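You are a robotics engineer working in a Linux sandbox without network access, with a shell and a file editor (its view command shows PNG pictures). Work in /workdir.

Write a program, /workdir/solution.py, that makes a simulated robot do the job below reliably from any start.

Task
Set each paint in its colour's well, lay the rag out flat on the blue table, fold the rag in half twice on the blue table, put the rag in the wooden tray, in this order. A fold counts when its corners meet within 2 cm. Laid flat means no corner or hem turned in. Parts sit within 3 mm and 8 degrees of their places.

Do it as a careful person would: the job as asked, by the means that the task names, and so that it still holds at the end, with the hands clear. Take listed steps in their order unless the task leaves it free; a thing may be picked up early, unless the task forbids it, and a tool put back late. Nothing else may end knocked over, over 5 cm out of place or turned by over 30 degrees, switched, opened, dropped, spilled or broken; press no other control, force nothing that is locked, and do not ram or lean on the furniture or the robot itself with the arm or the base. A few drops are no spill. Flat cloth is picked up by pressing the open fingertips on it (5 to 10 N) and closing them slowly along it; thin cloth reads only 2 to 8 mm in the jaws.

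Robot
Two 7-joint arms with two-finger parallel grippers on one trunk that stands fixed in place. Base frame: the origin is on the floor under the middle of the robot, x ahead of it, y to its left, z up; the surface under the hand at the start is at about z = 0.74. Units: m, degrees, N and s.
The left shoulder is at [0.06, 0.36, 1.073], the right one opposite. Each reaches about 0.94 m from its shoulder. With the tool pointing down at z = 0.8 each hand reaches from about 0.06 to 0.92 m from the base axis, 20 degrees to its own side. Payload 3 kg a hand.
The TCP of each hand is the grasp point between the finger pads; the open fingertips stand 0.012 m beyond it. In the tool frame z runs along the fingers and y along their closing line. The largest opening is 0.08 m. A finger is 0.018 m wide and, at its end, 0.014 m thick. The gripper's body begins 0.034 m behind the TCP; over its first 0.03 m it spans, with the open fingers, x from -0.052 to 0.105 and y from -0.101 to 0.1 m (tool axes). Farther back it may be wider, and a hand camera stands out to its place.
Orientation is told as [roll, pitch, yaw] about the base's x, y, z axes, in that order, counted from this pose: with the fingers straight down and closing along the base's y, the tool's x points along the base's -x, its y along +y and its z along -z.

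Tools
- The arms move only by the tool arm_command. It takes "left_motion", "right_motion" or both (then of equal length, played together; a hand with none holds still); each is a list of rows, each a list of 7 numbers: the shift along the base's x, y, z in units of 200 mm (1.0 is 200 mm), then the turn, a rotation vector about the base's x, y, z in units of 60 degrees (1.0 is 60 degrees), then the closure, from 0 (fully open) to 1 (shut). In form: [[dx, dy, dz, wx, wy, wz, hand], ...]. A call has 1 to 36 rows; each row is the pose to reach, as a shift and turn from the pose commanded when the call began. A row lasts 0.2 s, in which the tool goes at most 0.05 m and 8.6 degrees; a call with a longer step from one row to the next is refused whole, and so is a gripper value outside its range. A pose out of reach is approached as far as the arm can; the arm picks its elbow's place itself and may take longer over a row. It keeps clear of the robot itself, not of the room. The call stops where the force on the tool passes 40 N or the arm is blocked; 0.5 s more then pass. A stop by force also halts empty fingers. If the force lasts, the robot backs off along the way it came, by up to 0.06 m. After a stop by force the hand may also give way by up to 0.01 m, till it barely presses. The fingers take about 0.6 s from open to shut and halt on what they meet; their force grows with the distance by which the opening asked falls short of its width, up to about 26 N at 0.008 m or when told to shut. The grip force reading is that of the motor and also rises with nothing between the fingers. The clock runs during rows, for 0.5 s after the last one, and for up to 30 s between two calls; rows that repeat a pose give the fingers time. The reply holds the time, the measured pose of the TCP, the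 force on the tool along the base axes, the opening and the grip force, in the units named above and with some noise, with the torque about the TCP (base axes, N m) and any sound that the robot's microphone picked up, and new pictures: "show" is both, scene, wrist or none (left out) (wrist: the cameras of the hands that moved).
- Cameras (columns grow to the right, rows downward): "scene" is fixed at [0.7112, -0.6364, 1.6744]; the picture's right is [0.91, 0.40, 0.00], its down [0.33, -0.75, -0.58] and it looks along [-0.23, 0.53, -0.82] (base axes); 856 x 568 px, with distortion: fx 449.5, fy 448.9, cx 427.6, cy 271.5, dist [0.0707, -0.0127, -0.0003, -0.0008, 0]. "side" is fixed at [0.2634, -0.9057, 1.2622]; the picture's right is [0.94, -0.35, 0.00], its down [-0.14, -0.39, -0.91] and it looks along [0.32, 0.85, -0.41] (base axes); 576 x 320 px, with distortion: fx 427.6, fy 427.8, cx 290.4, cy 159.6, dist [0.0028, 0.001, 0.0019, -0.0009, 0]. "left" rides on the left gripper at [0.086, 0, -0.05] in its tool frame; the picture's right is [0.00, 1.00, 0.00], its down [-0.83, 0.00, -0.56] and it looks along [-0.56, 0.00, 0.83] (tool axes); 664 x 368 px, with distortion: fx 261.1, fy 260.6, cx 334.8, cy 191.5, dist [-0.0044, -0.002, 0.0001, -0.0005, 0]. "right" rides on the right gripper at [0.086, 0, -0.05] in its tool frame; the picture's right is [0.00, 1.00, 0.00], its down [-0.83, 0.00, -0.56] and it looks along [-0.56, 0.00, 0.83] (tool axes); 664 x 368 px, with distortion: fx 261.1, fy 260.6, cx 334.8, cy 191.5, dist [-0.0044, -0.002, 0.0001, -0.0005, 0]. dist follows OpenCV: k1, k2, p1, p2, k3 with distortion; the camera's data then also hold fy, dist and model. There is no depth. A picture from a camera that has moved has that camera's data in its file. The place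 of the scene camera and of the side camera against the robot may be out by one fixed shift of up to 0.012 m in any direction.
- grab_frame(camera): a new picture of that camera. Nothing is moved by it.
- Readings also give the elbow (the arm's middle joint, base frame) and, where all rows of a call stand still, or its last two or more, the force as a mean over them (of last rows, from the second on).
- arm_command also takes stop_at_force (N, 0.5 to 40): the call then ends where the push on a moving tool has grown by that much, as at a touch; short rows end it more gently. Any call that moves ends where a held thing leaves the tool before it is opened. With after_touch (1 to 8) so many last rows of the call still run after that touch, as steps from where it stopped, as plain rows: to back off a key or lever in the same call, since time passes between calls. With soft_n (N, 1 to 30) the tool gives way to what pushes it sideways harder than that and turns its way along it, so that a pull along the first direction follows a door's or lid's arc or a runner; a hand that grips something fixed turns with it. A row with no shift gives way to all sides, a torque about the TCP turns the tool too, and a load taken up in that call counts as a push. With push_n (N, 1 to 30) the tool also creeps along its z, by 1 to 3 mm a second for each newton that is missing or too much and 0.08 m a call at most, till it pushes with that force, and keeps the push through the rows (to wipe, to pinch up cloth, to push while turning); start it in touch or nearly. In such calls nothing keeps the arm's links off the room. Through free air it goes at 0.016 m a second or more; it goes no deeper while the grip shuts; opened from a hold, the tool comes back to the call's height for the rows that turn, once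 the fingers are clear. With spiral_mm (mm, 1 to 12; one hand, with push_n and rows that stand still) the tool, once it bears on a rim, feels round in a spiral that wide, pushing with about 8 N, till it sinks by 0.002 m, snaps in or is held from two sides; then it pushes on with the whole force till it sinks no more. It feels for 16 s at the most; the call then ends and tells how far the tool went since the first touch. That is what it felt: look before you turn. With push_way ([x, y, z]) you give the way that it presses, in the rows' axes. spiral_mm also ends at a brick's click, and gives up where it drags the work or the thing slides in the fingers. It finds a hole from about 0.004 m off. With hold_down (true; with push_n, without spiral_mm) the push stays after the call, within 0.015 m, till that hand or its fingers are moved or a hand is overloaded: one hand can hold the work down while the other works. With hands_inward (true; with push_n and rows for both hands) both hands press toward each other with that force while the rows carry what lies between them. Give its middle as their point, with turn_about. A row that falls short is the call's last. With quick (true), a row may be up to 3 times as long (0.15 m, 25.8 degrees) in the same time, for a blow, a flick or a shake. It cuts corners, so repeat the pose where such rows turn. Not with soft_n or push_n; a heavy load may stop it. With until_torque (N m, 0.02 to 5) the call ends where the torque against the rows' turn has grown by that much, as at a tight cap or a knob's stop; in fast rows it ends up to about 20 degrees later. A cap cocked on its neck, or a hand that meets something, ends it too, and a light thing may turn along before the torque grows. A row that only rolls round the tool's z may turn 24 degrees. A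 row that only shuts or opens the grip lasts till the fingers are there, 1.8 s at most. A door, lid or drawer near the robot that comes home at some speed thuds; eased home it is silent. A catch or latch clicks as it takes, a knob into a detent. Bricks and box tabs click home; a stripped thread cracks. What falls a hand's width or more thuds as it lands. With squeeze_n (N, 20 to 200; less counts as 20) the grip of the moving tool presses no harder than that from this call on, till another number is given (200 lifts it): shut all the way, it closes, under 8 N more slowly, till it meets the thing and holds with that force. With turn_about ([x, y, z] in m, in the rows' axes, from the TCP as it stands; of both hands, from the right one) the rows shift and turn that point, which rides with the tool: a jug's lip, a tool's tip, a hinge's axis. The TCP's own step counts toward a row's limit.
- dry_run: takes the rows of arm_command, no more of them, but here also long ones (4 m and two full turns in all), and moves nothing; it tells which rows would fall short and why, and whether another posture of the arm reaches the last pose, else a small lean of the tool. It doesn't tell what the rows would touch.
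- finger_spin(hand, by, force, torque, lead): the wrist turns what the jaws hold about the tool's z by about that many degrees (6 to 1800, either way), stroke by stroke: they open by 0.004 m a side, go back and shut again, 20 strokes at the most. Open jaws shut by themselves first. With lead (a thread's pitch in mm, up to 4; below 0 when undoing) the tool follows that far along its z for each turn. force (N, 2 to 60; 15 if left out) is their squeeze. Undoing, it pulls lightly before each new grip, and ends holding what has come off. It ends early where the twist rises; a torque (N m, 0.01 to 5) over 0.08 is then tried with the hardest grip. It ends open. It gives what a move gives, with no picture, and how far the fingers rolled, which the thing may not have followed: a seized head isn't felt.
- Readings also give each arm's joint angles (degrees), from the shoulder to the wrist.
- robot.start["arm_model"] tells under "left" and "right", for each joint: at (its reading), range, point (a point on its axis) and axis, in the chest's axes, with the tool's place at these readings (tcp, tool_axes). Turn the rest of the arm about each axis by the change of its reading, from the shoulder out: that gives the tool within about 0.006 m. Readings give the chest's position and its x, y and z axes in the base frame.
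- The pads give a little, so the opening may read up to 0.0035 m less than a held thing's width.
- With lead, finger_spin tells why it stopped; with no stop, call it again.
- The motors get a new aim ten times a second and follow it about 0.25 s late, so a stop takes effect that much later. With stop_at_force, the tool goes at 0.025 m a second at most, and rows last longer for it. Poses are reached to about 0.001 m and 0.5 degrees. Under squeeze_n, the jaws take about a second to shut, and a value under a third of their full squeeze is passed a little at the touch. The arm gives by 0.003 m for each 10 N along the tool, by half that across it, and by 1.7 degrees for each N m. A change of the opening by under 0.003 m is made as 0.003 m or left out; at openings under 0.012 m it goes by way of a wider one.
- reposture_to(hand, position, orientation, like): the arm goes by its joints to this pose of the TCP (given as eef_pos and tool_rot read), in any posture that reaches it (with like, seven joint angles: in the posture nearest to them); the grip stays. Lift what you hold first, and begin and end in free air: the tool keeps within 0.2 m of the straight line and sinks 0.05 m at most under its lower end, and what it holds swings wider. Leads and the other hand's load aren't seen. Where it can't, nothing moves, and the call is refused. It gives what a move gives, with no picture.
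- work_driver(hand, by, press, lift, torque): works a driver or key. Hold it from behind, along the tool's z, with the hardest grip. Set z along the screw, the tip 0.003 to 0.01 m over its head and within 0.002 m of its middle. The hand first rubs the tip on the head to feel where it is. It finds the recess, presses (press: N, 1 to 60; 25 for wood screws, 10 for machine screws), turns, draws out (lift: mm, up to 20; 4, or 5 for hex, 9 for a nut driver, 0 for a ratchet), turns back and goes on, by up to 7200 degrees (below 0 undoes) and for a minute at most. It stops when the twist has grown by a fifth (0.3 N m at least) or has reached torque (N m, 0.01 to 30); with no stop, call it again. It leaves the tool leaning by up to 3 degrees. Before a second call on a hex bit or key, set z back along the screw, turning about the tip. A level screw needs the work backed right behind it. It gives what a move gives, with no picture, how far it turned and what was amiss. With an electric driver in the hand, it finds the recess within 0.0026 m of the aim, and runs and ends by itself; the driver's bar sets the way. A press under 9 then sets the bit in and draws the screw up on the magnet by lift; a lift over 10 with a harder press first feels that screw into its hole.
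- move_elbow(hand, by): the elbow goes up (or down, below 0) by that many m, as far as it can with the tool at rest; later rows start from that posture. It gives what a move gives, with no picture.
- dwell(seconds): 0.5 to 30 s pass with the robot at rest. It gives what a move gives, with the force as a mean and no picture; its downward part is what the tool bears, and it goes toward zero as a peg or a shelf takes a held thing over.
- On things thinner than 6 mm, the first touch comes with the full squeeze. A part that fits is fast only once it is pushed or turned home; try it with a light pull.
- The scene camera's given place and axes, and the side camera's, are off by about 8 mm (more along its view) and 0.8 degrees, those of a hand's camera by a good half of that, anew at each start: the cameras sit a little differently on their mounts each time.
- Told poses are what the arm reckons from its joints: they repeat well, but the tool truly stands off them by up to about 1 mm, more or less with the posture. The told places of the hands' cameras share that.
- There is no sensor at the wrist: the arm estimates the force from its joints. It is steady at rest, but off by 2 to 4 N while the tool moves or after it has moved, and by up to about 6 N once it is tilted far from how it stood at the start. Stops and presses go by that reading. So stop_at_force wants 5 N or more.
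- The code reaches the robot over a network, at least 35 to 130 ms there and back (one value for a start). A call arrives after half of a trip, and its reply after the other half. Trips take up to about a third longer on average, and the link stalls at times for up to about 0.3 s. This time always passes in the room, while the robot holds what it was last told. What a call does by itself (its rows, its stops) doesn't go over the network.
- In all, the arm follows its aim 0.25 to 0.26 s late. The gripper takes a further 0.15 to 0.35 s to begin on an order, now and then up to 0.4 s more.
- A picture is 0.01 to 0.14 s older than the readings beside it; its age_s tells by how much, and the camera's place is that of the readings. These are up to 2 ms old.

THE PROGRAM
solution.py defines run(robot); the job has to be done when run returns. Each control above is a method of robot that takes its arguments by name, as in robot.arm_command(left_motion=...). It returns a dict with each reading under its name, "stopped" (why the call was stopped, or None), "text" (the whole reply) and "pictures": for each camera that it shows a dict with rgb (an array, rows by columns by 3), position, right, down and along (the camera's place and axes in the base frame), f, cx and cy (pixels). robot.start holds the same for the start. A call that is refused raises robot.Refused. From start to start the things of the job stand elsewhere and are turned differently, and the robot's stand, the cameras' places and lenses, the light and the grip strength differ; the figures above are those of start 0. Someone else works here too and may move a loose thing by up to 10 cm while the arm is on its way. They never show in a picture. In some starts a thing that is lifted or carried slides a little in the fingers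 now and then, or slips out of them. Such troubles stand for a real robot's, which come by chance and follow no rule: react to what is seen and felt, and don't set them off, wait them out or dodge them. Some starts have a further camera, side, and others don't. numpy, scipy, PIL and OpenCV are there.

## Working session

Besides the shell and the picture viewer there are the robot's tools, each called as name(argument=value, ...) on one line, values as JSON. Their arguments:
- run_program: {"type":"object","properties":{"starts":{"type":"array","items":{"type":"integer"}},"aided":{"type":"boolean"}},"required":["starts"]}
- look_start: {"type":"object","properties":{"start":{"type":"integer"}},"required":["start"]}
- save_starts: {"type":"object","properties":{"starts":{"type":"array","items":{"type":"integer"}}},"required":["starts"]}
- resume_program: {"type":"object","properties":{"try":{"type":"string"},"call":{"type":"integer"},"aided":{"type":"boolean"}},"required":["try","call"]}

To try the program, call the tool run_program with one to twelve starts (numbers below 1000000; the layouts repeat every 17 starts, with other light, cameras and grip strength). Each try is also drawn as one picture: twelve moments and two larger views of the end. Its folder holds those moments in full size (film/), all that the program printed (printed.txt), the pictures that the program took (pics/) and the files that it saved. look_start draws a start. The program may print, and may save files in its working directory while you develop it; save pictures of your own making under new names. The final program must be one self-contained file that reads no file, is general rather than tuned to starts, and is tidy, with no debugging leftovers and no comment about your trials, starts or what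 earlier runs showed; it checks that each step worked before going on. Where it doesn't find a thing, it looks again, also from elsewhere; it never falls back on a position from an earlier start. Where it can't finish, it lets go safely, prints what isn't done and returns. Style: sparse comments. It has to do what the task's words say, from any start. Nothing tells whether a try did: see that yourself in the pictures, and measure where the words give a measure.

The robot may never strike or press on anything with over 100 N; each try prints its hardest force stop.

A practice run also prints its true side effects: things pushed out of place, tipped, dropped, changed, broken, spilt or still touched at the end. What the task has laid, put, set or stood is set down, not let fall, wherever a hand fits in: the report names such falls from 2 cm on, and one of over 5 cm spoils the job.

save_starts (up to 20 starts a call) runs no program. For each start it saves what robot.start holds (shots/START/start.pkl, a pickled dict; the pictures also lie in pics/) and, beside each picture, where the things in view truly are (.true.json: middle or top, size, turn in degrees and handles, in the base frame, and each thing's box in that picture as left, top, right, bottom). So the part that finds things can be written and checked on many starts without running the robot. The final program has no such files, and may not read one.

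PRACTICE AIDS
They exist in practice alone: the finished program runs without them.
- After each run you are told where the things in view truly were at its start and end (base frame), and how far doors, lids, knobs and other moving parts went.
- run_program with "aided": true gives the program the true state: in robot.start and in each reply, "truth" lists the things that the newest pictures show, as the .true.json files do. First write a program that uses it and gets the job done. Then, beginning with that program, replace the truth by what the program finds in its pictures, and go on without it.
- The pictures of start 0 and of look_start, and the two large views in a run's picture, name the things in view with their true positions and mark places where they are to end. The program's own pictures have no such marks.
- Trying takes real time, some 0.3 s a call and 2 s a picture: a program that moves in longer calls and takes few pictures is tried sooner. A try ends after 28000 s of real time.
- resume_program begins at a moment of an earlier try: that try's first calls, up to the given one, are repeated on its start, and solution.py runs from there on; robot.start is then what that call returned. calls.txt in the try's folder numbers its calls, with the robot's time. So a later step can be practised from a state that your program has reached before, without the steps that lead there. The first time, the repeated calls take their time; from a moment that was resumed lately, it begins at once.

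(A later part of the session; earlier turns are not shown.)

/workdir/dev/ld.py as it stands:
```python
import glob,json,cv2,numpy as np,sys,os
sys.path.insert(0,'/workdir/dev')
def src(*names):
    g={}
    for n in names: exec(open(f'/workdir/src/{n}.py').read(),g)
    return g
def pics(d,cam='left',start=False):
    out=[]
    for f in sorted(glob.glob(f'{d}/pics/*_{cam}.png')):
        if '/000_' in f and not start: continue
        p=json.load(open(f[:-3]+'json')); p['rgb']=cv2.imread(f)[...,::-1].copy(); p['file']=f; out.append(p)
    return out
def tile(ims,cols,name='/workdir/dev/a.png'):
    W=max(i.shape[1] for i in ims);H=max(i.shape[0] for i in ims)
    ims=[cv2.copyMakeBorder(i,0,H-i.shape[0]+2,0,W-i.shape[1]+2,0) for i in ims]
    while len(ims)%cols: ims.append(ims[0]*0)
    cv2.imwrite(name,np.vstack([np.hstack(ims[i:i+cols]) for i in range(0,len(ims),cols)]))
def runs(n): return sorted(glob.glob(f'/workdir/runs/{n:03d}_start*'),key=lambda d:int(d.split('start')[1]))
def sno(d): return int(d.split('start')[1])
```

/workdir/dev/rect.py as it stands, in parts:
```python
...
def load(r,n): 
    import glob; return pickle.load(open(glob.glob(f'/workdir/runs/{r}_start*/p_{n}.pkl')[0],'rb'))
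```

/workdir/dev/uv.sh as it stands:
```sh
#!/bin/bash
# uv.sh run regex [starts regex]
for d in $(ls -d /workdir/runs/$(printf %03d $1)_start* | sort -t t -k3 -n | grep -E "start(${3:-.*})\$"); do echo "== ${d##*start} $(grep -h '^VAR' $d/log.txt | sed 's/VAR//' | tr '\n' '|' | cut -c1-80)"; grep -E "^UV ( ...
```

```bash
cd /workdir; cat src/see.py src/patch.py; cat src/paints.py
```

```text
class View:
    """A picture with its camera's geometry; error is the camera's shift and turn on its mount."""

    def __init__(self, picture, error=np.zeros(6)):
        self.picture = picture
        self.rgb = np.asarray(picture['rgb'])
        told = np.array([picture['right'], picture['down'], picture['along']], float).T
        told = Rotation.from_matrix(told).as_matrix()
        self.origin = np.array(picture['position'], float) + told @ error[:3]
        self.axes = told @ Rotation.from_rotvec(error[3:]).as_matrix()
        self.focal = np.array([picture['f'], picture.get('fy', picture['f'])])
        self.centre = np.array([picture['cx'], picture['cy']])
        self.dist = np.array(picture.get('dist', np.zeros(5)), float)

    def distort(self, q):
        k1, k2, p1, p2, k3 = self.dist[:5]
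        x, y = q[..., 0], q[..., 1]
        r = np.minimum(x * x + y * y, 4.0)
        return np.stack([x * k + 2 * p1 * x * y + p2 * (r + 2 * x * x),
                         y * k + p1 * (r + 2 * y * y) + 2 * p2 * x * y], -1)

    def pixel(self, points):
        c = (points - self.origin) @ self.axes
        return self.distort(c[..., :2] / np.maximum(c[..., 2:], 1e-4)) * self.focal + self.centre

    def ray(self, pixels):
        seen = (np.asarray(pixels, float) - self.centre) / self.focal
        q = seen
        for _ in range(6):
            q = q + seen - self.distort(q)
        return np.concatenate([q, np.ones_like(q[..., :1])], -1) @ self.axes.T

    def ground(self, pixels, z):
        ray = self.ray(pixels)
        return (self.origin + ray * (z - self.origin[2]) / np.minimum(ray[..., 2:], -1e-3))[..., :2]

    def plan(self, grid, z, image=None):
        """The picture as seen from above on a level grid, and where the grid is in view."""
        pixels = self.pixel(np.concatenate([grid, np.full_like(grid[..., :1], z)], -1))
        inside = np.all((pixels >= 0) & (pixels <= np.array(self.rgb.shape[1::-1]) - 1), -1)
        pixels = np.clip(pixels, -10, 5000).astype(np.float32)
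        return cv2.remap(self.rgb if image is None else image, pixels, None, cv2.INTER_LINEAR), inside


def make_grid(centre, half, cell, angle=0.0):
    """Points of a square grid; rows run along the angle and columns to its left."""
    a, b = (np.arange(-h, h + cell / 2, cell) for h in np.broadcast_to(half, 2))
    return centre + a[:, None, None] * way(angle) + b[None, :, None] * way(angle + 90)


def hue_saturation(rgb):
    hsv = cv2.cvtColor(np.asarray(rgb, np.float32) / 255, cv2.COLOR_RGB2HSV)
    return hsv[..., 0], hsv[..., 1], hsv[..., 2]


COLOURS = {'red': (357, 14, 0.42), 'yellow': (47, 13, 0.45), 'green': (130, 38, 0.25),
           'blue': (231, 14, 0.45), 'purple': (274, 25, 0.33)}
PAN_TOP = 0.7585
PATCH = {'pan': (PAN_TOP, 0.0405, 0.0245), 'swatch': (0.7445, 0.0275, 0.0145)}


def rectangle(points, cell):
    """Middle, bearing, length, width and fullness of a region given by its grid points."""
    spread, axes = np.linalg.eigh(np.cov(points.T))
    width, length = np.sqrt(12 * np.maximum(spread, 1e-12))
    return points.mean(0), bearing(axes[:, 1]), length, width, len(points) * cell ** 2 / (length * width)


def measure_patch(view, share, pixel, z):
    cell = 0.0003
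    grid = make_grid(view.ground(pixel, z), 0.036, cell)
    plan, inside = view.plan(grid, z, share)
    labels = cv2.connectedComponents(((plan > 0.5) & inside).astype(np.uint8))[1]
    region = labels == labels[len(labels) // 2, len(labels) // 2]
    if not labels[region][0] or region.sum() < 200:
        return None
    return rectangle(grid[region], cell)


def find_patches(view, slack=0.0):
    """The paints and the palette's swatches that are wholly in view: {(kind, colour): (middle, bearing, ...)}."""
    rgb = view.rgb.astype(np.float32)
    chroma = rgb - rgb.mean(-1, keepdims=True)
    hue, saturation, value = hue_saturation(cv2.GaussianBlur(rgb, (0, 0), 0.8))
    found, misfit = {}, {}
    for colour, (middle, reach, least) in COLOURS.items():
        mask = (np.abs(wrap(hue - middle)) < reach) & (saturation > least) & (value > 0.12)
        count, labels, stats, centres = cv2.connectedComponentsWithStats(mask.astype(np.uint8))
        for i in range(1, count):
            x, y, w, h, area = stats[i]
            if area < 25 or min(x, y, rgb.shape[1] - x - w, rgb.shape[0] - y - h) < 2 or area < 0.35 * w * h:
                continue
            tint = np.median(chroma[labels == i], 0)
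            share = chroma @ (tint / (tint @ tint))
            share /= np.maximum(cv2.dilate(cv2.medianBlur(share, 3), np.ones((7, 7), np.uint8)), 0.4)
            share *= cv2.dilate((labels == i).astype(np.uint8), np.ones((5, 5), np.uint8))
            for kind, (z, length, width) in PATCH.items():
                shape = measure_patch(view, share, centres[i], z)
                if shape is None:
                    continue
                off = max(abs(shape[2] - length) - slack * length, abs(shape[3] - width) - slack * width)
                if off < 0.002 and shape[4] > 0.95 and off < misfit.get((kind, colour), 1):
                    found[kind, colour], misfit[kind, colour] = shape, off
    return found


def calibrate(views):
    """The error of a hand camera's mount that makes its views agree on the patches, and what is left."""
    sights = [{k: v.pixel(at(f[0], PATCH[k[0]][0])) for k, f in find_patches(v, 0.15).items()} for v in views]
    keys = [k for k in itertools.product(PATCH, COLOURS) if sum(k in s for s in sights) > 1]

    def misses(error):
        righted = [View(v.picture, error) for v in views]
        out = []
        for k in keys:
            places = np.array([v.ground(s[k], PATCH[k[0]][0]) for v, s in zip(righted, sights) if k in s])
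            out += list((places - places.mean(0)).ravel() / 0.0003)
        return np.r_[out, error / np.repeat([0.008, 0.012], 3)]
    fit = least_squares(misses, np.zeros(6), x_scale=0.005, loss='soft_l1')
    return fit.x, 0.0003 * np.percentile(np.abs(fit.fun), 90) if len(fit.fun) > 30 else np.inf


WELL_OFFSET = 0.0386
PAN_LENGTH = 0.044
PAN_GRIP_Z = 0.7642
PAN_CARRY_Z = 0.787
SEARCH_SPOTS = np.array([[0.57, 0.45], [0.70, 0.60], [0.45, 0.35], [0.70, 0.20], [0.45, 0.70], [0.57, 0.0]])


def easy_yaw(hand, spot, angle):
    """Of the two yaws along a line, the one that leaves the wrist more room."""
    return free_yaw(hand, spot) + wrap(angle - free_yaw(hand, spot), 180)


class Palette:
    """The row of swatches; the wells lie to the left of its bearing."""

    def __init__(self, view, patches):
        spots = np.array([patches['swatch', c][0] for c in COLOURS])
        self.middle, self.angle = rectangle(spots, 1)[:2]
        white = [view.plan(make_grid(self.middle + side * 0.04 * way(self.angle + 90), (0.1, 0.024), 0.002, self.angle),
                           TABLE_Z)[0].min(-1).mean() for side in (1, -1)]
        self.angle += 180 * (white[1] > white[0])
        self.along = dict(zip(COLOURS, (spots - self.middle) @ way(self.angle)))

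    def swatch(self, colour):
        return self.middle + self.along[colour] * way(self.angle)

    def well(self, colour):
        return self.swatch(colour) + WELL_OFFSET * way(self.angle + 90)

    def update(self, patches):
        """Keeps a known place unless most swatches are in view or it has clearly moved."""
        seen = [c for c in COLOURS if ('swatch', c) in patches]
        if not seen:
            return False
        spots = np.array([patches['swatch', c][0] for c in seen])
        if len(seen) < 4 and min(np.linalg.norm(s - self.swatch(c)) for s, c in zip(spots, seen)) < 0.003:
            return True
        along = np.array([self.along[c] for c in seen])
        if len(seen) > 1:
            self.angle = bearing((along - along.mean()) @ spots)
        else:
            self.angle += wrap(patches['swatch', seen[0]][1] - self.angle, 180)
        self.middle = spots.mean(0) - along.mean() * way(self.angle)
        return True


class Painter:
    """Sets the paints in their wells with the left hand."""

    def __init__(self, rig):
        self.rig = rig
        self.palette = None
        self.pans = {}

    def note(self, view):
        patches = find_patches(view, 0.05)
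        self.pans.update({c: patches['pan', c] for c in COLOURS if ('pan', c) in patches})
        if self.palette:
            self.palette.update(patches)
        return patches

    def calibrate(self):
        rig = self.rig
        for spot in SEARCH_SPOTS:
            view = rig.look('left', spot, 0.45, 0, 8)
            patches = find_patches(view, 0.15)
            if len(patches) < 2:
                continue
            middle = np.mean([p[0] for p in patches.values()], 0)
            views = [view, rig.look('left', middle, 0.28, 60)]
            patches.update(find_patches(views[-1], 0.15))
            groups = [[p[0] for k, p in patches.items() if k[0] == kind] for kind in PATCH]
            if not all(groups):
                continue
            pans, swatches = (np.mean(g, 0) for g in groups)
            views += [rig.look('left', *where) for where in (
                (swatches, 0.17, 0), (pans, 0.13, 0, 34), ((pans + swatches) / 2, 0.26, -90))]
            error, left = calibrate(views)
            log('calib', error, left)
            if left > 0.0012:
                continue
            rig.camera_error['left'] = error
            for view in (View(v.picture, error) for v in views[1:]):
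                patches = self.note(view)
                if all(('swatch', c) in patches for c in COLOURS):
                    self.palette = Palette(view, patches)
            if self.palette:
                return
        raise Trouble("the paints and the palette weren't found")

    def search(self, key, spot):
        """Looks for a patch, first round where it was last seen."""
        views = [(spot, 0.28, 0, 10), (self.palette.middle, 0.28, -90), (spot, 0.3, -70)]
        for where in views + [(s, 0.4, 0) for s in SEARCH_SPOTS]:
            if key in self.note(self.rig.look('left', *where)):
                return
        raise Trouble(f"the {key[1]} {key[0]} wasn't found")

    def find_well(self, colour):
        for _ in range(4):
            spot = self.palette.middle
            patches = self.note(self.rig.look('left', spot, 0.18, easy_yaw('left', spot, self.palette.angle + 90)))
            if sum(kind == 'swatch' for kind, _ in patches) < 3:
                self.search(('swatch', colour), spot)
            elif np.linalg.norm(self.palette.middle - spot) < 0.02:
                return

    def plan(self, colour):
        """Yaws at the paint and at its well, and the least pitch with which the hand gets to both."""
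        (spot, angle), well = self.pans[colour][:2], self.palette.well(colour)
        options = []
        for take, put in itertools.product((angle + 90, angle - 90), (self.palette.angle, self.palette.angle + 180)):
            ends = ((spot, take), (well, put))
            margin = min(yaw_margin('left', p, yaw) for p, yaw in ends)
            for pitch in range(-14, 30, 2):
                if all(stretch('left', at(p, PAN_GRIP_Z - 0.004), facing(yaw, pitch)) < FULL_STRETCH for p, yaw in ends):
                    options.append((20 * abs(pitch) + 0.2 * abs(wrap(take - put)) - min(margin, 90) + 900 * (margin < 8),
                                    take, put, pitch))
        if not options:
            raise Trouble(f'the {colour} paint or its well is out of reach')
        return min(options)[1:]

    def take(self, colour):
        """Returns the yaw and pitch for the well once the paint is in the hand."""
        rig, key = self.rig, ('pan', colour)
        for _ in range(5):
            aim = self.pans[colour][0]
            if key not in self.note(rig.look('left', aim, 0.17, self.plan(colour)[0], opening=0.062)):
                self.search(key, aim)
                continue
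            spot, (take, put, pitch) = self.pans[colour][0], self.plan(colour)
            if np.linalg.norm(spot - aim) > 0.03:
                continue
            rig.travel('left', at(spot, 0.79), facing(take, pitch), over=0.79)
            again = find_patches(rig.view('left'), 0.15).get(key)
            log('pan', colour, self.pans[colour], again, take, put, pitch)
            if again and np.linalg.norm(again[0] - spot) < 0.005:
                break
        else:
            return None
        if rig.move(left=(at(spot, PAN_GRIP_Z + abs(pitch) * 0.00015), facing(take, pitch), None), stop_at_force=8):
            rig.grip(['left'], 0.047)
            rig.grip(['left'], 0.03, rest=2, squeeze_n=26)
            if abs(rig.gap('left') - PAN_LENGTH) < 0.004:
                return put, pitch
        self.let_go()
        return None

    def let_go(self):
        self.rig.grip(['left'], 0.056, rest=1)
        self.rig.move(left=(at(self.rig.place('left'), 0.8), None, None))

    def put(self, colour, yaw, pitch):
        """Carries the paint low, so that it has no way to fall, and presses it home."""
        rig, palette = self.rig, self.palette
        source, source_axes = rig.place('left'), rig.axes('left')
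        rig.move(left=(at(source, PAN_CARRY_Z), None, None), step=0.015)
        for _ in range(4):
            aim = palette.well(colour)
            yaw += wrap(palette.angle - yaw, 180)
            axes = facing(yaw, pitch)
            if rig.gap('left') > 0.036:
                rig.move(left=(at(aim, PAN_CARRY_Z), axes, None), step=0.03, rest=1)
            if rig.gap('left') < 0.036:
                self.pans[colour] = ((source[:2] + rig.place('left')[:2]) / 2, yaw + 90)
                return self.let_go()
            patches = find_patches(rig.view('left'))
            swatches = [np.linalg.norm(p[0] - palette.swatch(c)) for (kind, c), p in patches.items() if kind == 'swatch']
            log('over', np.round(swatches, 4))
            if swatches and min(swatches) < 0.003:
                break
            if not palette.update(patches):
                rig.move(left=(at(source, PAN_CARRY_Z), source_axes, None), step=0.03)
                rig.move(left=(source, None, None), stop_at_force=6)
                return self.let_go()
        rig.move(left=(at(aim, source[2] - 0.001), axes, None), stop_at_force=6)
        log('touch', rig.place('left')[2] - source[2], rig.place('left')[:2] - aim)
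        for feel in ({}, {'spiral_mm': 2}):
            if rig.place('left')[2] > source[2] + 0.0025 and rig.gap('left') > 0.036:
                rig.grip(['left'], None, rest=4, push_n=9, push_way=[0, 0, -1], **feel)
            log('seat', rig.place('left')[2] - source[2], rig.place('left')[:2] - aim)
        self.let_go()

    def unset(self):
        """The colours that don't sit down in their wells, as views from several sides tell."""
        palette, sights, seated = self.palette, {c: [] for c in COLOURS}, {}
        self.find_well('red')
        middle = palette.middle + 0.025 * way(palette.angle + 90)
        for side, forward, turn in ((0.075, 0, 90), (-0.075, 0, 90), (0, 30, 90), (0, 25, 0), (0, -15, 90)):
            yaw = easy_yaw('left', middle, palette.angle + turn)
            view = self.rig.look('left', middle + side * way(yaw + 90), 0.19, yaw, forward)
            for (kind, c), (spot, angle, *_) in self.note(view).items():
                if kind == 'pan' and c not in seated:
                    sights[c].append(np.r_[spot, (view.origin[:2] - spot) / (view.origin[2] - PAN_TOP)])
                    spots, slopes = np.hsplit(np.array(sights[c]) - np.mean(sights[c], 0), 2)
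                    if (slopes ** 2).sum() > 0.12:
                        rise = -(spots * slopes).sum() / (slopes ** 2).sum()
                        off = np.mean(sights[c], 0) @ np.r_[np.eye(2), rise * np.eye(2)] - palette.well(c)
                        log('check', c, np.round(off * 1000, 1), round(rise * 1000, 1), round(wrap(angle - palette.angle - 90, 180), 1))
                        seated[c] = (np.linalg.norm(off) < 0.0025 and rise < 0.002
                                     and abs(wrap(angle - palette.angle - 90, 180)) < 5)
            if len(seated) == len(COLOURS):
                break
        return [c for c in COLOURS if not seated.get(c)]

    def set_all(self):
        self.calibrate()
        todo = list(COLOURS)
        for _ in range(4):
            for colour in todo:
                self.find_well(colour)
                if colour not in self.pans:
                    self.search(('pan', colour), self.palette.middle)
                hold = self.take(colour)
                if hold:
                    self.put(colour, *hold)
            todo = self.unset()
            if not todo:
                return
        raise Trouble('not in their wells: ' + ', '.join(todo))
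```

```bash
cd /workdir; ls runs/046_start193 | head -80; python - <<'E'
import json,glob
f=sorted(glob.glob('runs/046_start193/truth_*.json'),key=lambda s:int(s.split('_')[-1][:-5]))
t=json.load(open(f[-1]))
for x in t: print(json.dumps(x)[:900])
E
cat dev/sheet.py
```

```text
calls.txt
film
film.png
log.txt
pics
printed.txt
solution.py
t_A.png
t_F1.png
t_F2.png
t_T.png
truth_1.json
truth_100.json
truth_102.json
truth_103.json
truth_106.json
truth_107.json
truth_108.json
truth_109.json
truth_111.json
truth_113.json
truth_114.json
truth_115.json
truth_117.json
truth_118.json
truth_119.json
truth_121.json
truth_122.json
truth_124.json
truth_125.json
truth_127.json
truth_130.json
truth_135.json
truth_137.json
truth_139.json
truth_140.json
truth_142.json
truth_144.json
truth_147.json
truth_149.json
truth_17.json
truth_18.json
truth_21.json
truth_22.json
truth_24.json
truth_28.json
truth_31.json
truth_32.json
truth_41.json
truth_43.json
truth_44.json
truth_55.json
truth_57.json
truth_58.json
truth_68.json
truth_70.json
truth_71.json
truth_72.json
truth_75.json
truth_76.json
truth_77.json
truth_80.json
truth_81.json
truth_82.json
truth_84.json
truth_87.json
truth_9.json
truth_90.json
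truth_98.json
truth_99.json
v_A0_l.png
v_A0_r.png
v_A1_l.png
v_A1_r.png
v_E0_l.png
v_E0_r.png
v_E1_l.png
v_E1_r.png
v_Eg_l.png
v_Eg_r.png
{"name": "enamel palette", "centre": [0.499, 0.372, 0.745], "size": [0.224, 0.084, 0.01], "yaw": 59.0, "tilt": 0, "foot_top_z": [0.74, 0.75]}
{"name": "paint pan", "centre": [0.314, 0.455, 0.751], "size": [0.028, 0.044, 0.015], "yaw": -86.0, "tilt": 0, "foot_top_z": [0.744, 0.759]}
{"name": "paint pan", "centre": [0.32, 0.362, 0.751], "size": [0.028, 0.044, 0.015], "yaw": -81.0, "tilt": 0, "foot_top_z": [0.744, 0.759]}
{"name": "paint pan", "centre": [0.307, 0.548, 0.751], "size": [0.028, 0.044, 0.015], "yaw": -91.0, "tilt": 0, "foot_top_z": [0.744, 0.759]}
{"name": "paint pan", "centre": [0.31, 0.501, 0.751], "size": [0.028, 0.044, 0.015], "yaw": -81.0, "tilt": 0, "foot_top_z": [0.744, 0.759]}
{"name": "paint pan", "centre": [0.317, 0.409, 0.751], "size": [0.028, 0.044, 0.015], "yaw": -91.0, "tilt": 0, "foot_top_z": [0.744, 0.759]}
{"name": "rag", "centre": [0.488, -0.415, 0.75], "corners": [[0.389, -0.441, 0.758], [0.528, -0.519, 0.758], [0.586, -0.369, 0.755], [0.452, -0.312, 0.762]], "top_z": 0.775, "own_corners": [[0.586, -0.369, 0.755], [0.581, -0.405, 0.764], [0.588, -0.383, 0.76], [0.587, -0.381, 0.746]], "lies_open": 0.27}
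{"name": "blue table", "top": [0.595, 0.14, 0.74], "size": [1.38, 0.68], "yaw": 90.0}
{"name": "cloth tray", "top": [0.501, -0.417, 0.745], "size": [0.23, 0.23], "yaw": -90.0}
{"name": "wooden tray", "centre": [0.501, -0.417, 0.755], "size": [0.24, 0.24, 0.03], "yaw": -90.0, "tilt": 0, "foot_top_z": [0.74, 0.77]}
{"name": "grey paint tray", "centre": [0.314, 0.455, 0.745], "size": [0.25, 0.08, 0.011], "yaw": -86.0, "tilt": 0, "foot_top_z": [0.74, 0.751]}
from ld import *
n=int(sys.argv[1]); sc=float(sys.argv[2]); names=sys.argv[3].split(','); sel=[int(a) for a in sys.argv[5:]]; mode=sys.argv[4] if len(sys.argv)>4 else 'h'
ds=[d for d in runs(n) if not sel or sno(d) in sel]
def get(d,nm):
    im=cv2.imread(f'{d}/{nm}.png')
    if im is None: return np.zeros((10,10,3),np.uint8)
    if nm.startswith('v_'): im=im[60:330,150:520]
    im=cv2.resize(im,None,fx=sc,fy=sc,interpolation=cv2.INTER_AREA); cv2.putText(im,f'{sno(d)} {nm[2:]}',(3,12),0,.4,(0,255,255),1); return im
if mode=='h': tile([get(d,nm) for nm in names for d in ds],len(ds))
elif mode=='v': tile([get(d,nm) for d in ds for nm in names],len(names))
else: tile([get(d,nm) for d in ds for nm in names],int(mode))
```

```bash
cd /workdir/dev; python sheet.py 46 0.55 t_F1,t_F2,t_T 9 6 23 40 57 74 91 108 125 142 159 176 193; cat ld.py; ./uv.sh 46 'F1|F2|T'
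```

```text
import glob,json,cv2,numpy as np,sys,os
sys.path.insert(0,'/workdir/dev')
def src(*names):
    g={}
    for n in names: exec(open(f'/workdir/src/{n}.py').read(),g)
    return g
def pics(d,cam='left',start=False):
    out=[]
    for f in sorted(glob.glob(f'{d}/pics/*_{cam}.png')):
        if '/000_' in f and not start: continue
        p=json.load(open(f[:-3]+'json')); p['rgb']=cv2.imread(f)[...,::-1].copy(); p['file']=f; out.append(p)
    return out
def tile(ims,cols,name='/workdir/dev/a.png'):
    W=max(i.shape[1] for i in ims);H=max(i.shape[0] for i in ims)
    ims=[cv2.copyMakeBorder(i,0,H-i.shape[0]+2,0,W-i.shape[1]+2,0) for i in ims]
    while len(ims)%cols: ims.append(ims[0]*0)
    cv2.imwrite(name,np.vstack([np.hstack(ims[i:i+cols]) for i in range(0,len(ims),cols)]))
def runs(n): return sorted(glob.glob(f'/workdir/runs/{n:03d}_start*'),key=lambda d:int(d.split('start')[1]))
def sno(d): return int(d.split('start')[1])
== 6  0.045 0 R 0 T 0| 164 61|
F1 u [68 74 73 72] v [164 -156 -161 157] z [6 1 3 3] max 324 top 17 gap 256 256
F2 u [12 -36 -8 -7] v [-71 -62 -69 -83] z [7 22 22 1] max 50 top 37 gap 458 464
T u [35 42 33 51] v [94 42 78 75] z [11 38 21 6] max 59 top 55 gap 0.08 499
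== 23  0.045 0 R 1 T 1| 212 58|
F1 u [70 73 71 73] v [164 -157 -160 153] z [5 1 2 3] max 323 top 16 gap 255 255
 TEXT left row 3 (row 3: the arm would meet the other arm; short by 0.013 m and 0.0 degrees)
F2 u [47 12 32 33] v [-65 -67 -64 -72] z [5 23 22 1] max 39 top 42 gap 458 456
T u [62 62 56 63] v [85 27 60 66] z [11 26 25 8] max 59 top 41 gap 0.08 498
== 40  0.045 0 R 2 T 0| 161 64|
F1 u [58 71 72 92] v [170 -147 -169 142] z [7 1 1 8] max 339 top 16 gap 263 255
F2 u [21 -31 19 -11] v [-54 -66 -66 -91] z [6 8 14 4] max 53 top 35 gap 458 0.046
T u [-6 38 14 43] v [107 45 101 80] z [9 32 15 6] max 79 top 60 gap 798 499
== 57  0.045 0 R 3 T 1| 213 57|
F1 u [71 75 74 71] v [163 -155 -161 156] z [6 1 3 5] max 323 top 17 gap 264 264
F2 u [10 -20 7 -9] v [-71 -79 -83 -78] z [5 24 24 1] max 35 top 30 gap 462 462
T u [60 74 74 65] v [73 30 58 44] z [12 27 24 8] max 47 top 36 gap 0.08 496
== 74  0.045 0 R 4 T 0| 152 73|
F1 u [73 77 74 73] v [163 -156 -161 155] z [8 1 3 8] max 324 top 17 gap 264 264
F2 u [4 -27 -14 -4] v [-75 -69 -81 -74] z [7 15 17 7] max 33 top 45 gap 462 458
T u [17 25 11 25] v [91 69 96 72] z [7 30 13 10] max 34 top 54 gap 801 497
== 91  0.045 0 R 5 T 1| 213 57|
F1 u [69 74 72 71] v [163 -155 -160 155] z [7 1 3 4] max 322 top 17 gap 255 255
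 TEXT left row 2 (row 2: the arm would meet the other arm; short by 0.01 m and 0.0 degrees)
F2 u [23 -4 11 3] v [-82 -72 -79 -87] z [7 18 17 1] max 31 top 33 gap 461 464
T u [74 61 66 77] v [87 39 68 66] z [11 22 22 6] max 50 top 38 gap 801 502
== 108  0.045 0.002 R 0 T 0| 164 61|
F1 u [70 75 74 73] v [164 -155 -159 154] z [5 1 2 2] max 323 top 17 gap 265 265
 TEXT left row 2 (row 2: the arm would meet the other arm; short by 0.01 m and 0.0 degrees)
F2 u [9 -30 -5 -5] v [-69 -64 -70 -75] z [5 23 23 1] max 42 top 34 gap 457 461
T u [28 43 34 37] v [89 57 81 73] z [7 34 18 6] max 44 top 61 gap 799 502
== 125  0.045 0.002 R 1 T 1| 212 58|
F1 u [71 74 73 73] v [163 -156 -161 156] z [5 1 2 3] max 324 top 17 gap 265 254
 TEXT left row 2 (row 2: the arm would meet the other arm; short by 0.006 m and 0.0 degrees)
F2 u [53 13 35 39] v [-73 -68 -73 -80] z [5 23 21 1] max 43 top 39 gap 0.046 456
T u [79 69 70 81] v [82 22 60 65] z [10 27 24 6] max 63 top 40 gap 0.08 499
== 142  0.045 0.002 R 2 T 0| 168 57|
F1 u [67 73 72 71] v [163 -155 -163 156] z [6 1 2 3] max 326 top 17 gap 255 255
 TEXT left row 2 (row 2: the arm would meet the other arm; short by 0.009 m and 0.0 degrees)
F2 u [17 -8 14 5] v [-67 -69 -72 -76] z [4 18 15 1] max 28 top 26 gap 459 459
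T u [13 31 15 20] v [114 67 97 96] z [9 18 23 7] max 51 top 53 gap 799 503
== 159  0.045 0.002 R 3 T 1| 213 57|
F1 u [69 74 74 73] v [163 -156 -161 155] z [7 1 3 10] max 324 top 16 gap 255 255
F2 u [7 -23 14 -5] v [-69 -74 -72 -77] z [5 23 20 3] max 36 top 37 gap 462 465
T u [70 71 67 74] v [67 19 59 44] z [12 28 24 9] max 50 top 44 gap 798 0.05
== 176  0.045 0.002 R 4 T 0| 167 58|
F1 u [72 74 72 74] v [161 -158 -164 153] z [4 1 3 3] max 325 top 17 gap 265 255
F2 u [7 -21 7 -6] v [-71 -66 -66 -78] z [4 23 20 1] max 34 top 41 gap 458 458
T u [32 33 20 39] v [93 67 93 73] z [7 30 16 7] max 34 top 67 gap 798 497
== 193  0.045 0.002 R 5 T 1| 212 58|
F1 u [70 73 73 72] v [164 -155 -160 154] z [6 1 3 3] max 323 top 17 gap 255 255
 TEXT left row 2 (row 2: the arm would meet the other arm; short by 0.006 m and 0.0 degrees)
F2 u [10 -1 12 0] v [-91 -83 -91 -90] z [1 20 15 1] max 23 top 29 gap 458 456
T u [86 81 88 87] v [51 15 37 39] z [15 24 20 6] max 37 top 35 gap 798 501
```

View /workdir/dev/a.png

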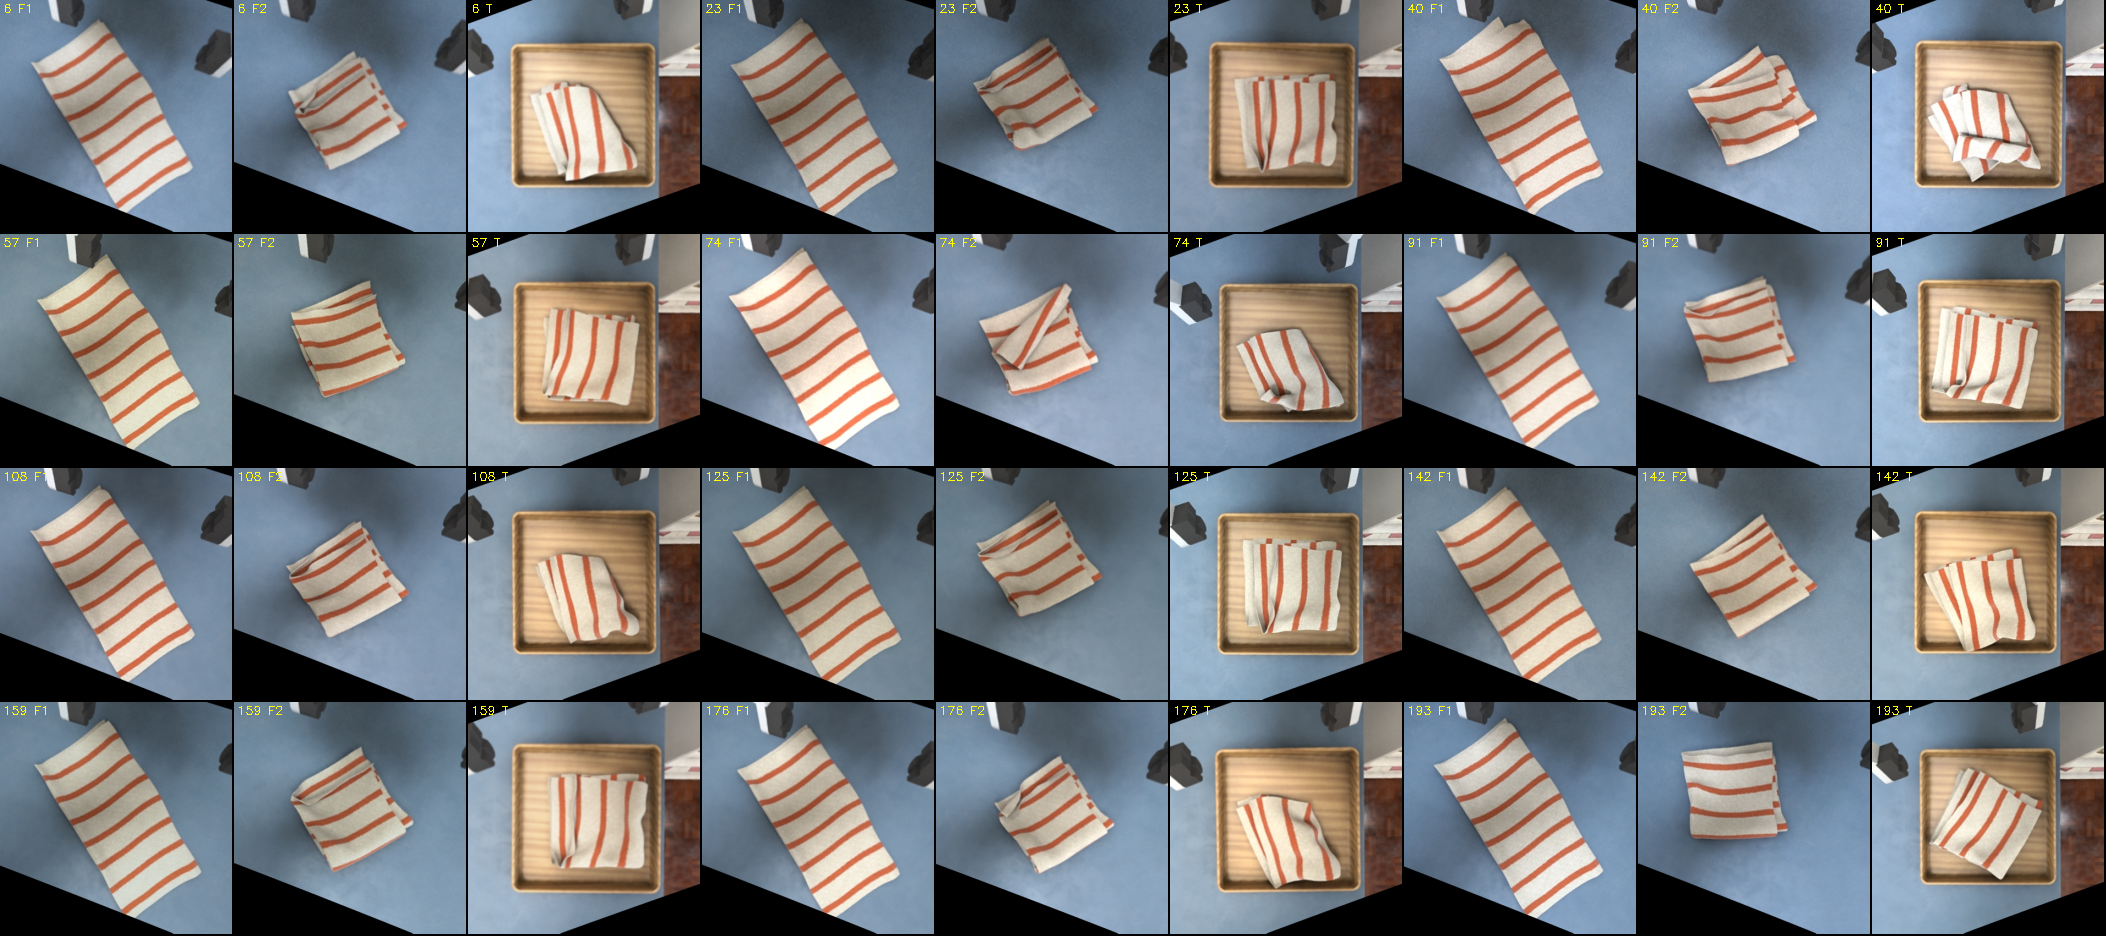

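```bash
cd /workdir; sed -n '/UV F1 /,$p' runs/046_start193/log.txt | grep -v '^    [lr] ' | cut -c1-150 | head -90
```

```text
UV F1 u [70 73 73 72] v [ 164 -155 -160  154] z [6 1 3 3] p 318 314 q 9 5 d 323 309 max 323 open 0.53 top 17 gap 0.0255 0.0255
#88 t=125.6 (3s) 12 
#89 t=130.0 (4s) 19 
#90 pic left
VAR 0.045 0.002 R 5 T 1
#91 t=133.2 (2s) 8 
#92 t=134.2 (1s) move_elbow hand=left by=0.2
    TEXT left hand out of reach, approached as far as the arm can: row 1
#93 t=135.1 (1s) move_elbow hand=right by=0.2
    TEXT right hand out of reach, approached as far as the arm can: row 1
#94 t=137.4 (2s) 4 
    TEXT left hand out of reach, approached as far as the arm can: row 2 (row 2: the arm would meet the other arm; short by 0.006 m and 0.0 degrees)
#95 t=140.8 (5s) 2 stop_at_force=6
    STOP stopped in row 2 (left hand): the force on the tool changed by as much as was asked; the commanded pose now lies on the row's line, as far al
#96 t=144.0 (7s) 2 stop_at_force=6
    STOP stopped in row 2 (right hand): the force on the tool changed by as much as was asked; the commanded pose now lies on the row's line, as far a
#97 t=145.0 (3s) 2 push_n=7
#98 pic scene
UV Edown u [303 -16 -20 294] v [-72 -73 -73 -73] z [6 1 3 3] p 318 313 q 9 4 d 322 309 max 322 open 0.53 top 16 gap 0.0536 0.0537
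#99 pic left
#100 pic right
#101 t=147.5 (6s) 6 push_n=7
#102 pic left
#103 pic right
#104 t=149.1 (4s) 1 
#105 t=154.7 (15s) 1 squeeze_n=26
#106 pic scene
UV Eshut u [295  21  19 285] v [-77 -69 -71 -78] z [6 7 9 3] p 274 265 q 11 2 d 275 264 max 275 open 0.46 top 31 gap 0.0046 0.0046
#107 pic left
#108 pic right
#109 pic scene
#110 t=158.8 (12s) 14 
#111 pic scene
UV F2near u [  6 -95 -96  -4] v [ 2  7  5 -1] z [ 6 72 74  3] p 120 116 q 11 2 d 122 114 max 122 open 0.3 top 96 gap 0.0044 0.0043
#112 t=161.0 (8s) 7 
#113 pic scene
UV F2down u [  6 -41 -42  -4] v [-72 -71 -72 -75] z [ 6 22 24  3] p 49 43 q 11 2 d 50 41 max 50 open 0.26 top 47 gap 0.0044 0.0043
#114 pic left
#115 pic right
#116 t=162.8 (5s) 4 
#117 pic scene
UV F2open u [  6 -54 -53  -4] v [-72 -71 -75 -75] z [ 6 12 14  3] p 59 49 q 11 4 d 59 50 max 59 open 0.26 top 39 gap 0.0458 0.0456
#118 pic left
#119 pic right
#120 t=165.7 (8s) 9 
#121 pic left
#122 pic right
#123 t=168.3 (6s) 7 
#124 pic left
#125 pic right
#126 t=170.0 (3s) 4 
#127 pic scene
UV F2 u [10 -1 12  0] v [-91 -83 -91 -90] z [ 1 20 15  1] p 23 18 q 10 16 d 14 20 max 23 open 0.27 top 29 gap 0.0458 0.0456
#128 t=173.6 (3s) 14 
#129 t=175.8 (2s) 7 
#130 pic left
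#131 t=179.2 (2s) 12 
#132 t=183.5 (4s) 18 
#133 t=185.3 (4s) 1 stop_at_force=6
    STOP stopped in row 1 (right hand): the force on the tool changed by as much as was asked; the commanded pose now lies on the row's line, as far a
#134 t=186.4 (3s) 2 push_n=6
#135 pic right
#136 t=188.7 (7s) 8 push_n=6
#137 pic right
#138 t=190.8 (8s) 2 push_n=6 squeeze_n=26
#139 pic scene
UV Tshut u [-115  -99 -118 -104] v [89 80 90 89] z [ 1 20 14  1] p 26 18 q 10 21 d 13 21 max 26 open 0.24 top 30 gap 0.0798 0.0088
#140 pic right
VAR 212 58
#141 t=195.2 (17s) 17 
#142 pic scene
UV Tmid u [115  94 110 109] v [238 214 232 228] z [ 4 18 17  2] p 34 15 q 11 24 d 15 26 max 34 open 0.21 top 83 gap 0.0798 0.0059
#143 t=199.1 (16s) 16 
#144 pic scene
UV Tin u [86 81 88 87] v [51 14 37 39] z [15 24 20  6] p 38 14 q 15 24 d 15 31 max 38 open 0.25 top 44 gap 0.0798 0.006
#145 t=201.1 (6s) 4 
#146 t=202.5 (4s) 4 
#147 pic scene
UV T u [86 81 88 87] v [51 15 37 39] z [15 24 20  6] p 37 14 q 15 23 d 15 30 max 37 open 0.27 top 35 gap 0.0798 0.0501
#148 t=204.5 (2s) 6 
#149 pic right
```

```bash
cd /workdir/dev; python - <<'E'
from ld import *
d='/workdir/runs/046_start193'
names=['v_E0','v_Eg','v_E1','v_F2down','v_F2open','v_F2mid','v_F2swept']
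ims=[]
for h in 'lr':
    for n in names:
        im=cv2.imread(f'{d}/{n}_{h}.png')[60:368,130:540]; cv2.putText(im,n+h,(3,14),0,.5,(0,255,255),1); ims.append(cv2.resize(im,None,fx=.7,fy=.7,interpolation=cv2.INTER_AREA))
tile(ims,7)
E
```

```text
(no output)
```

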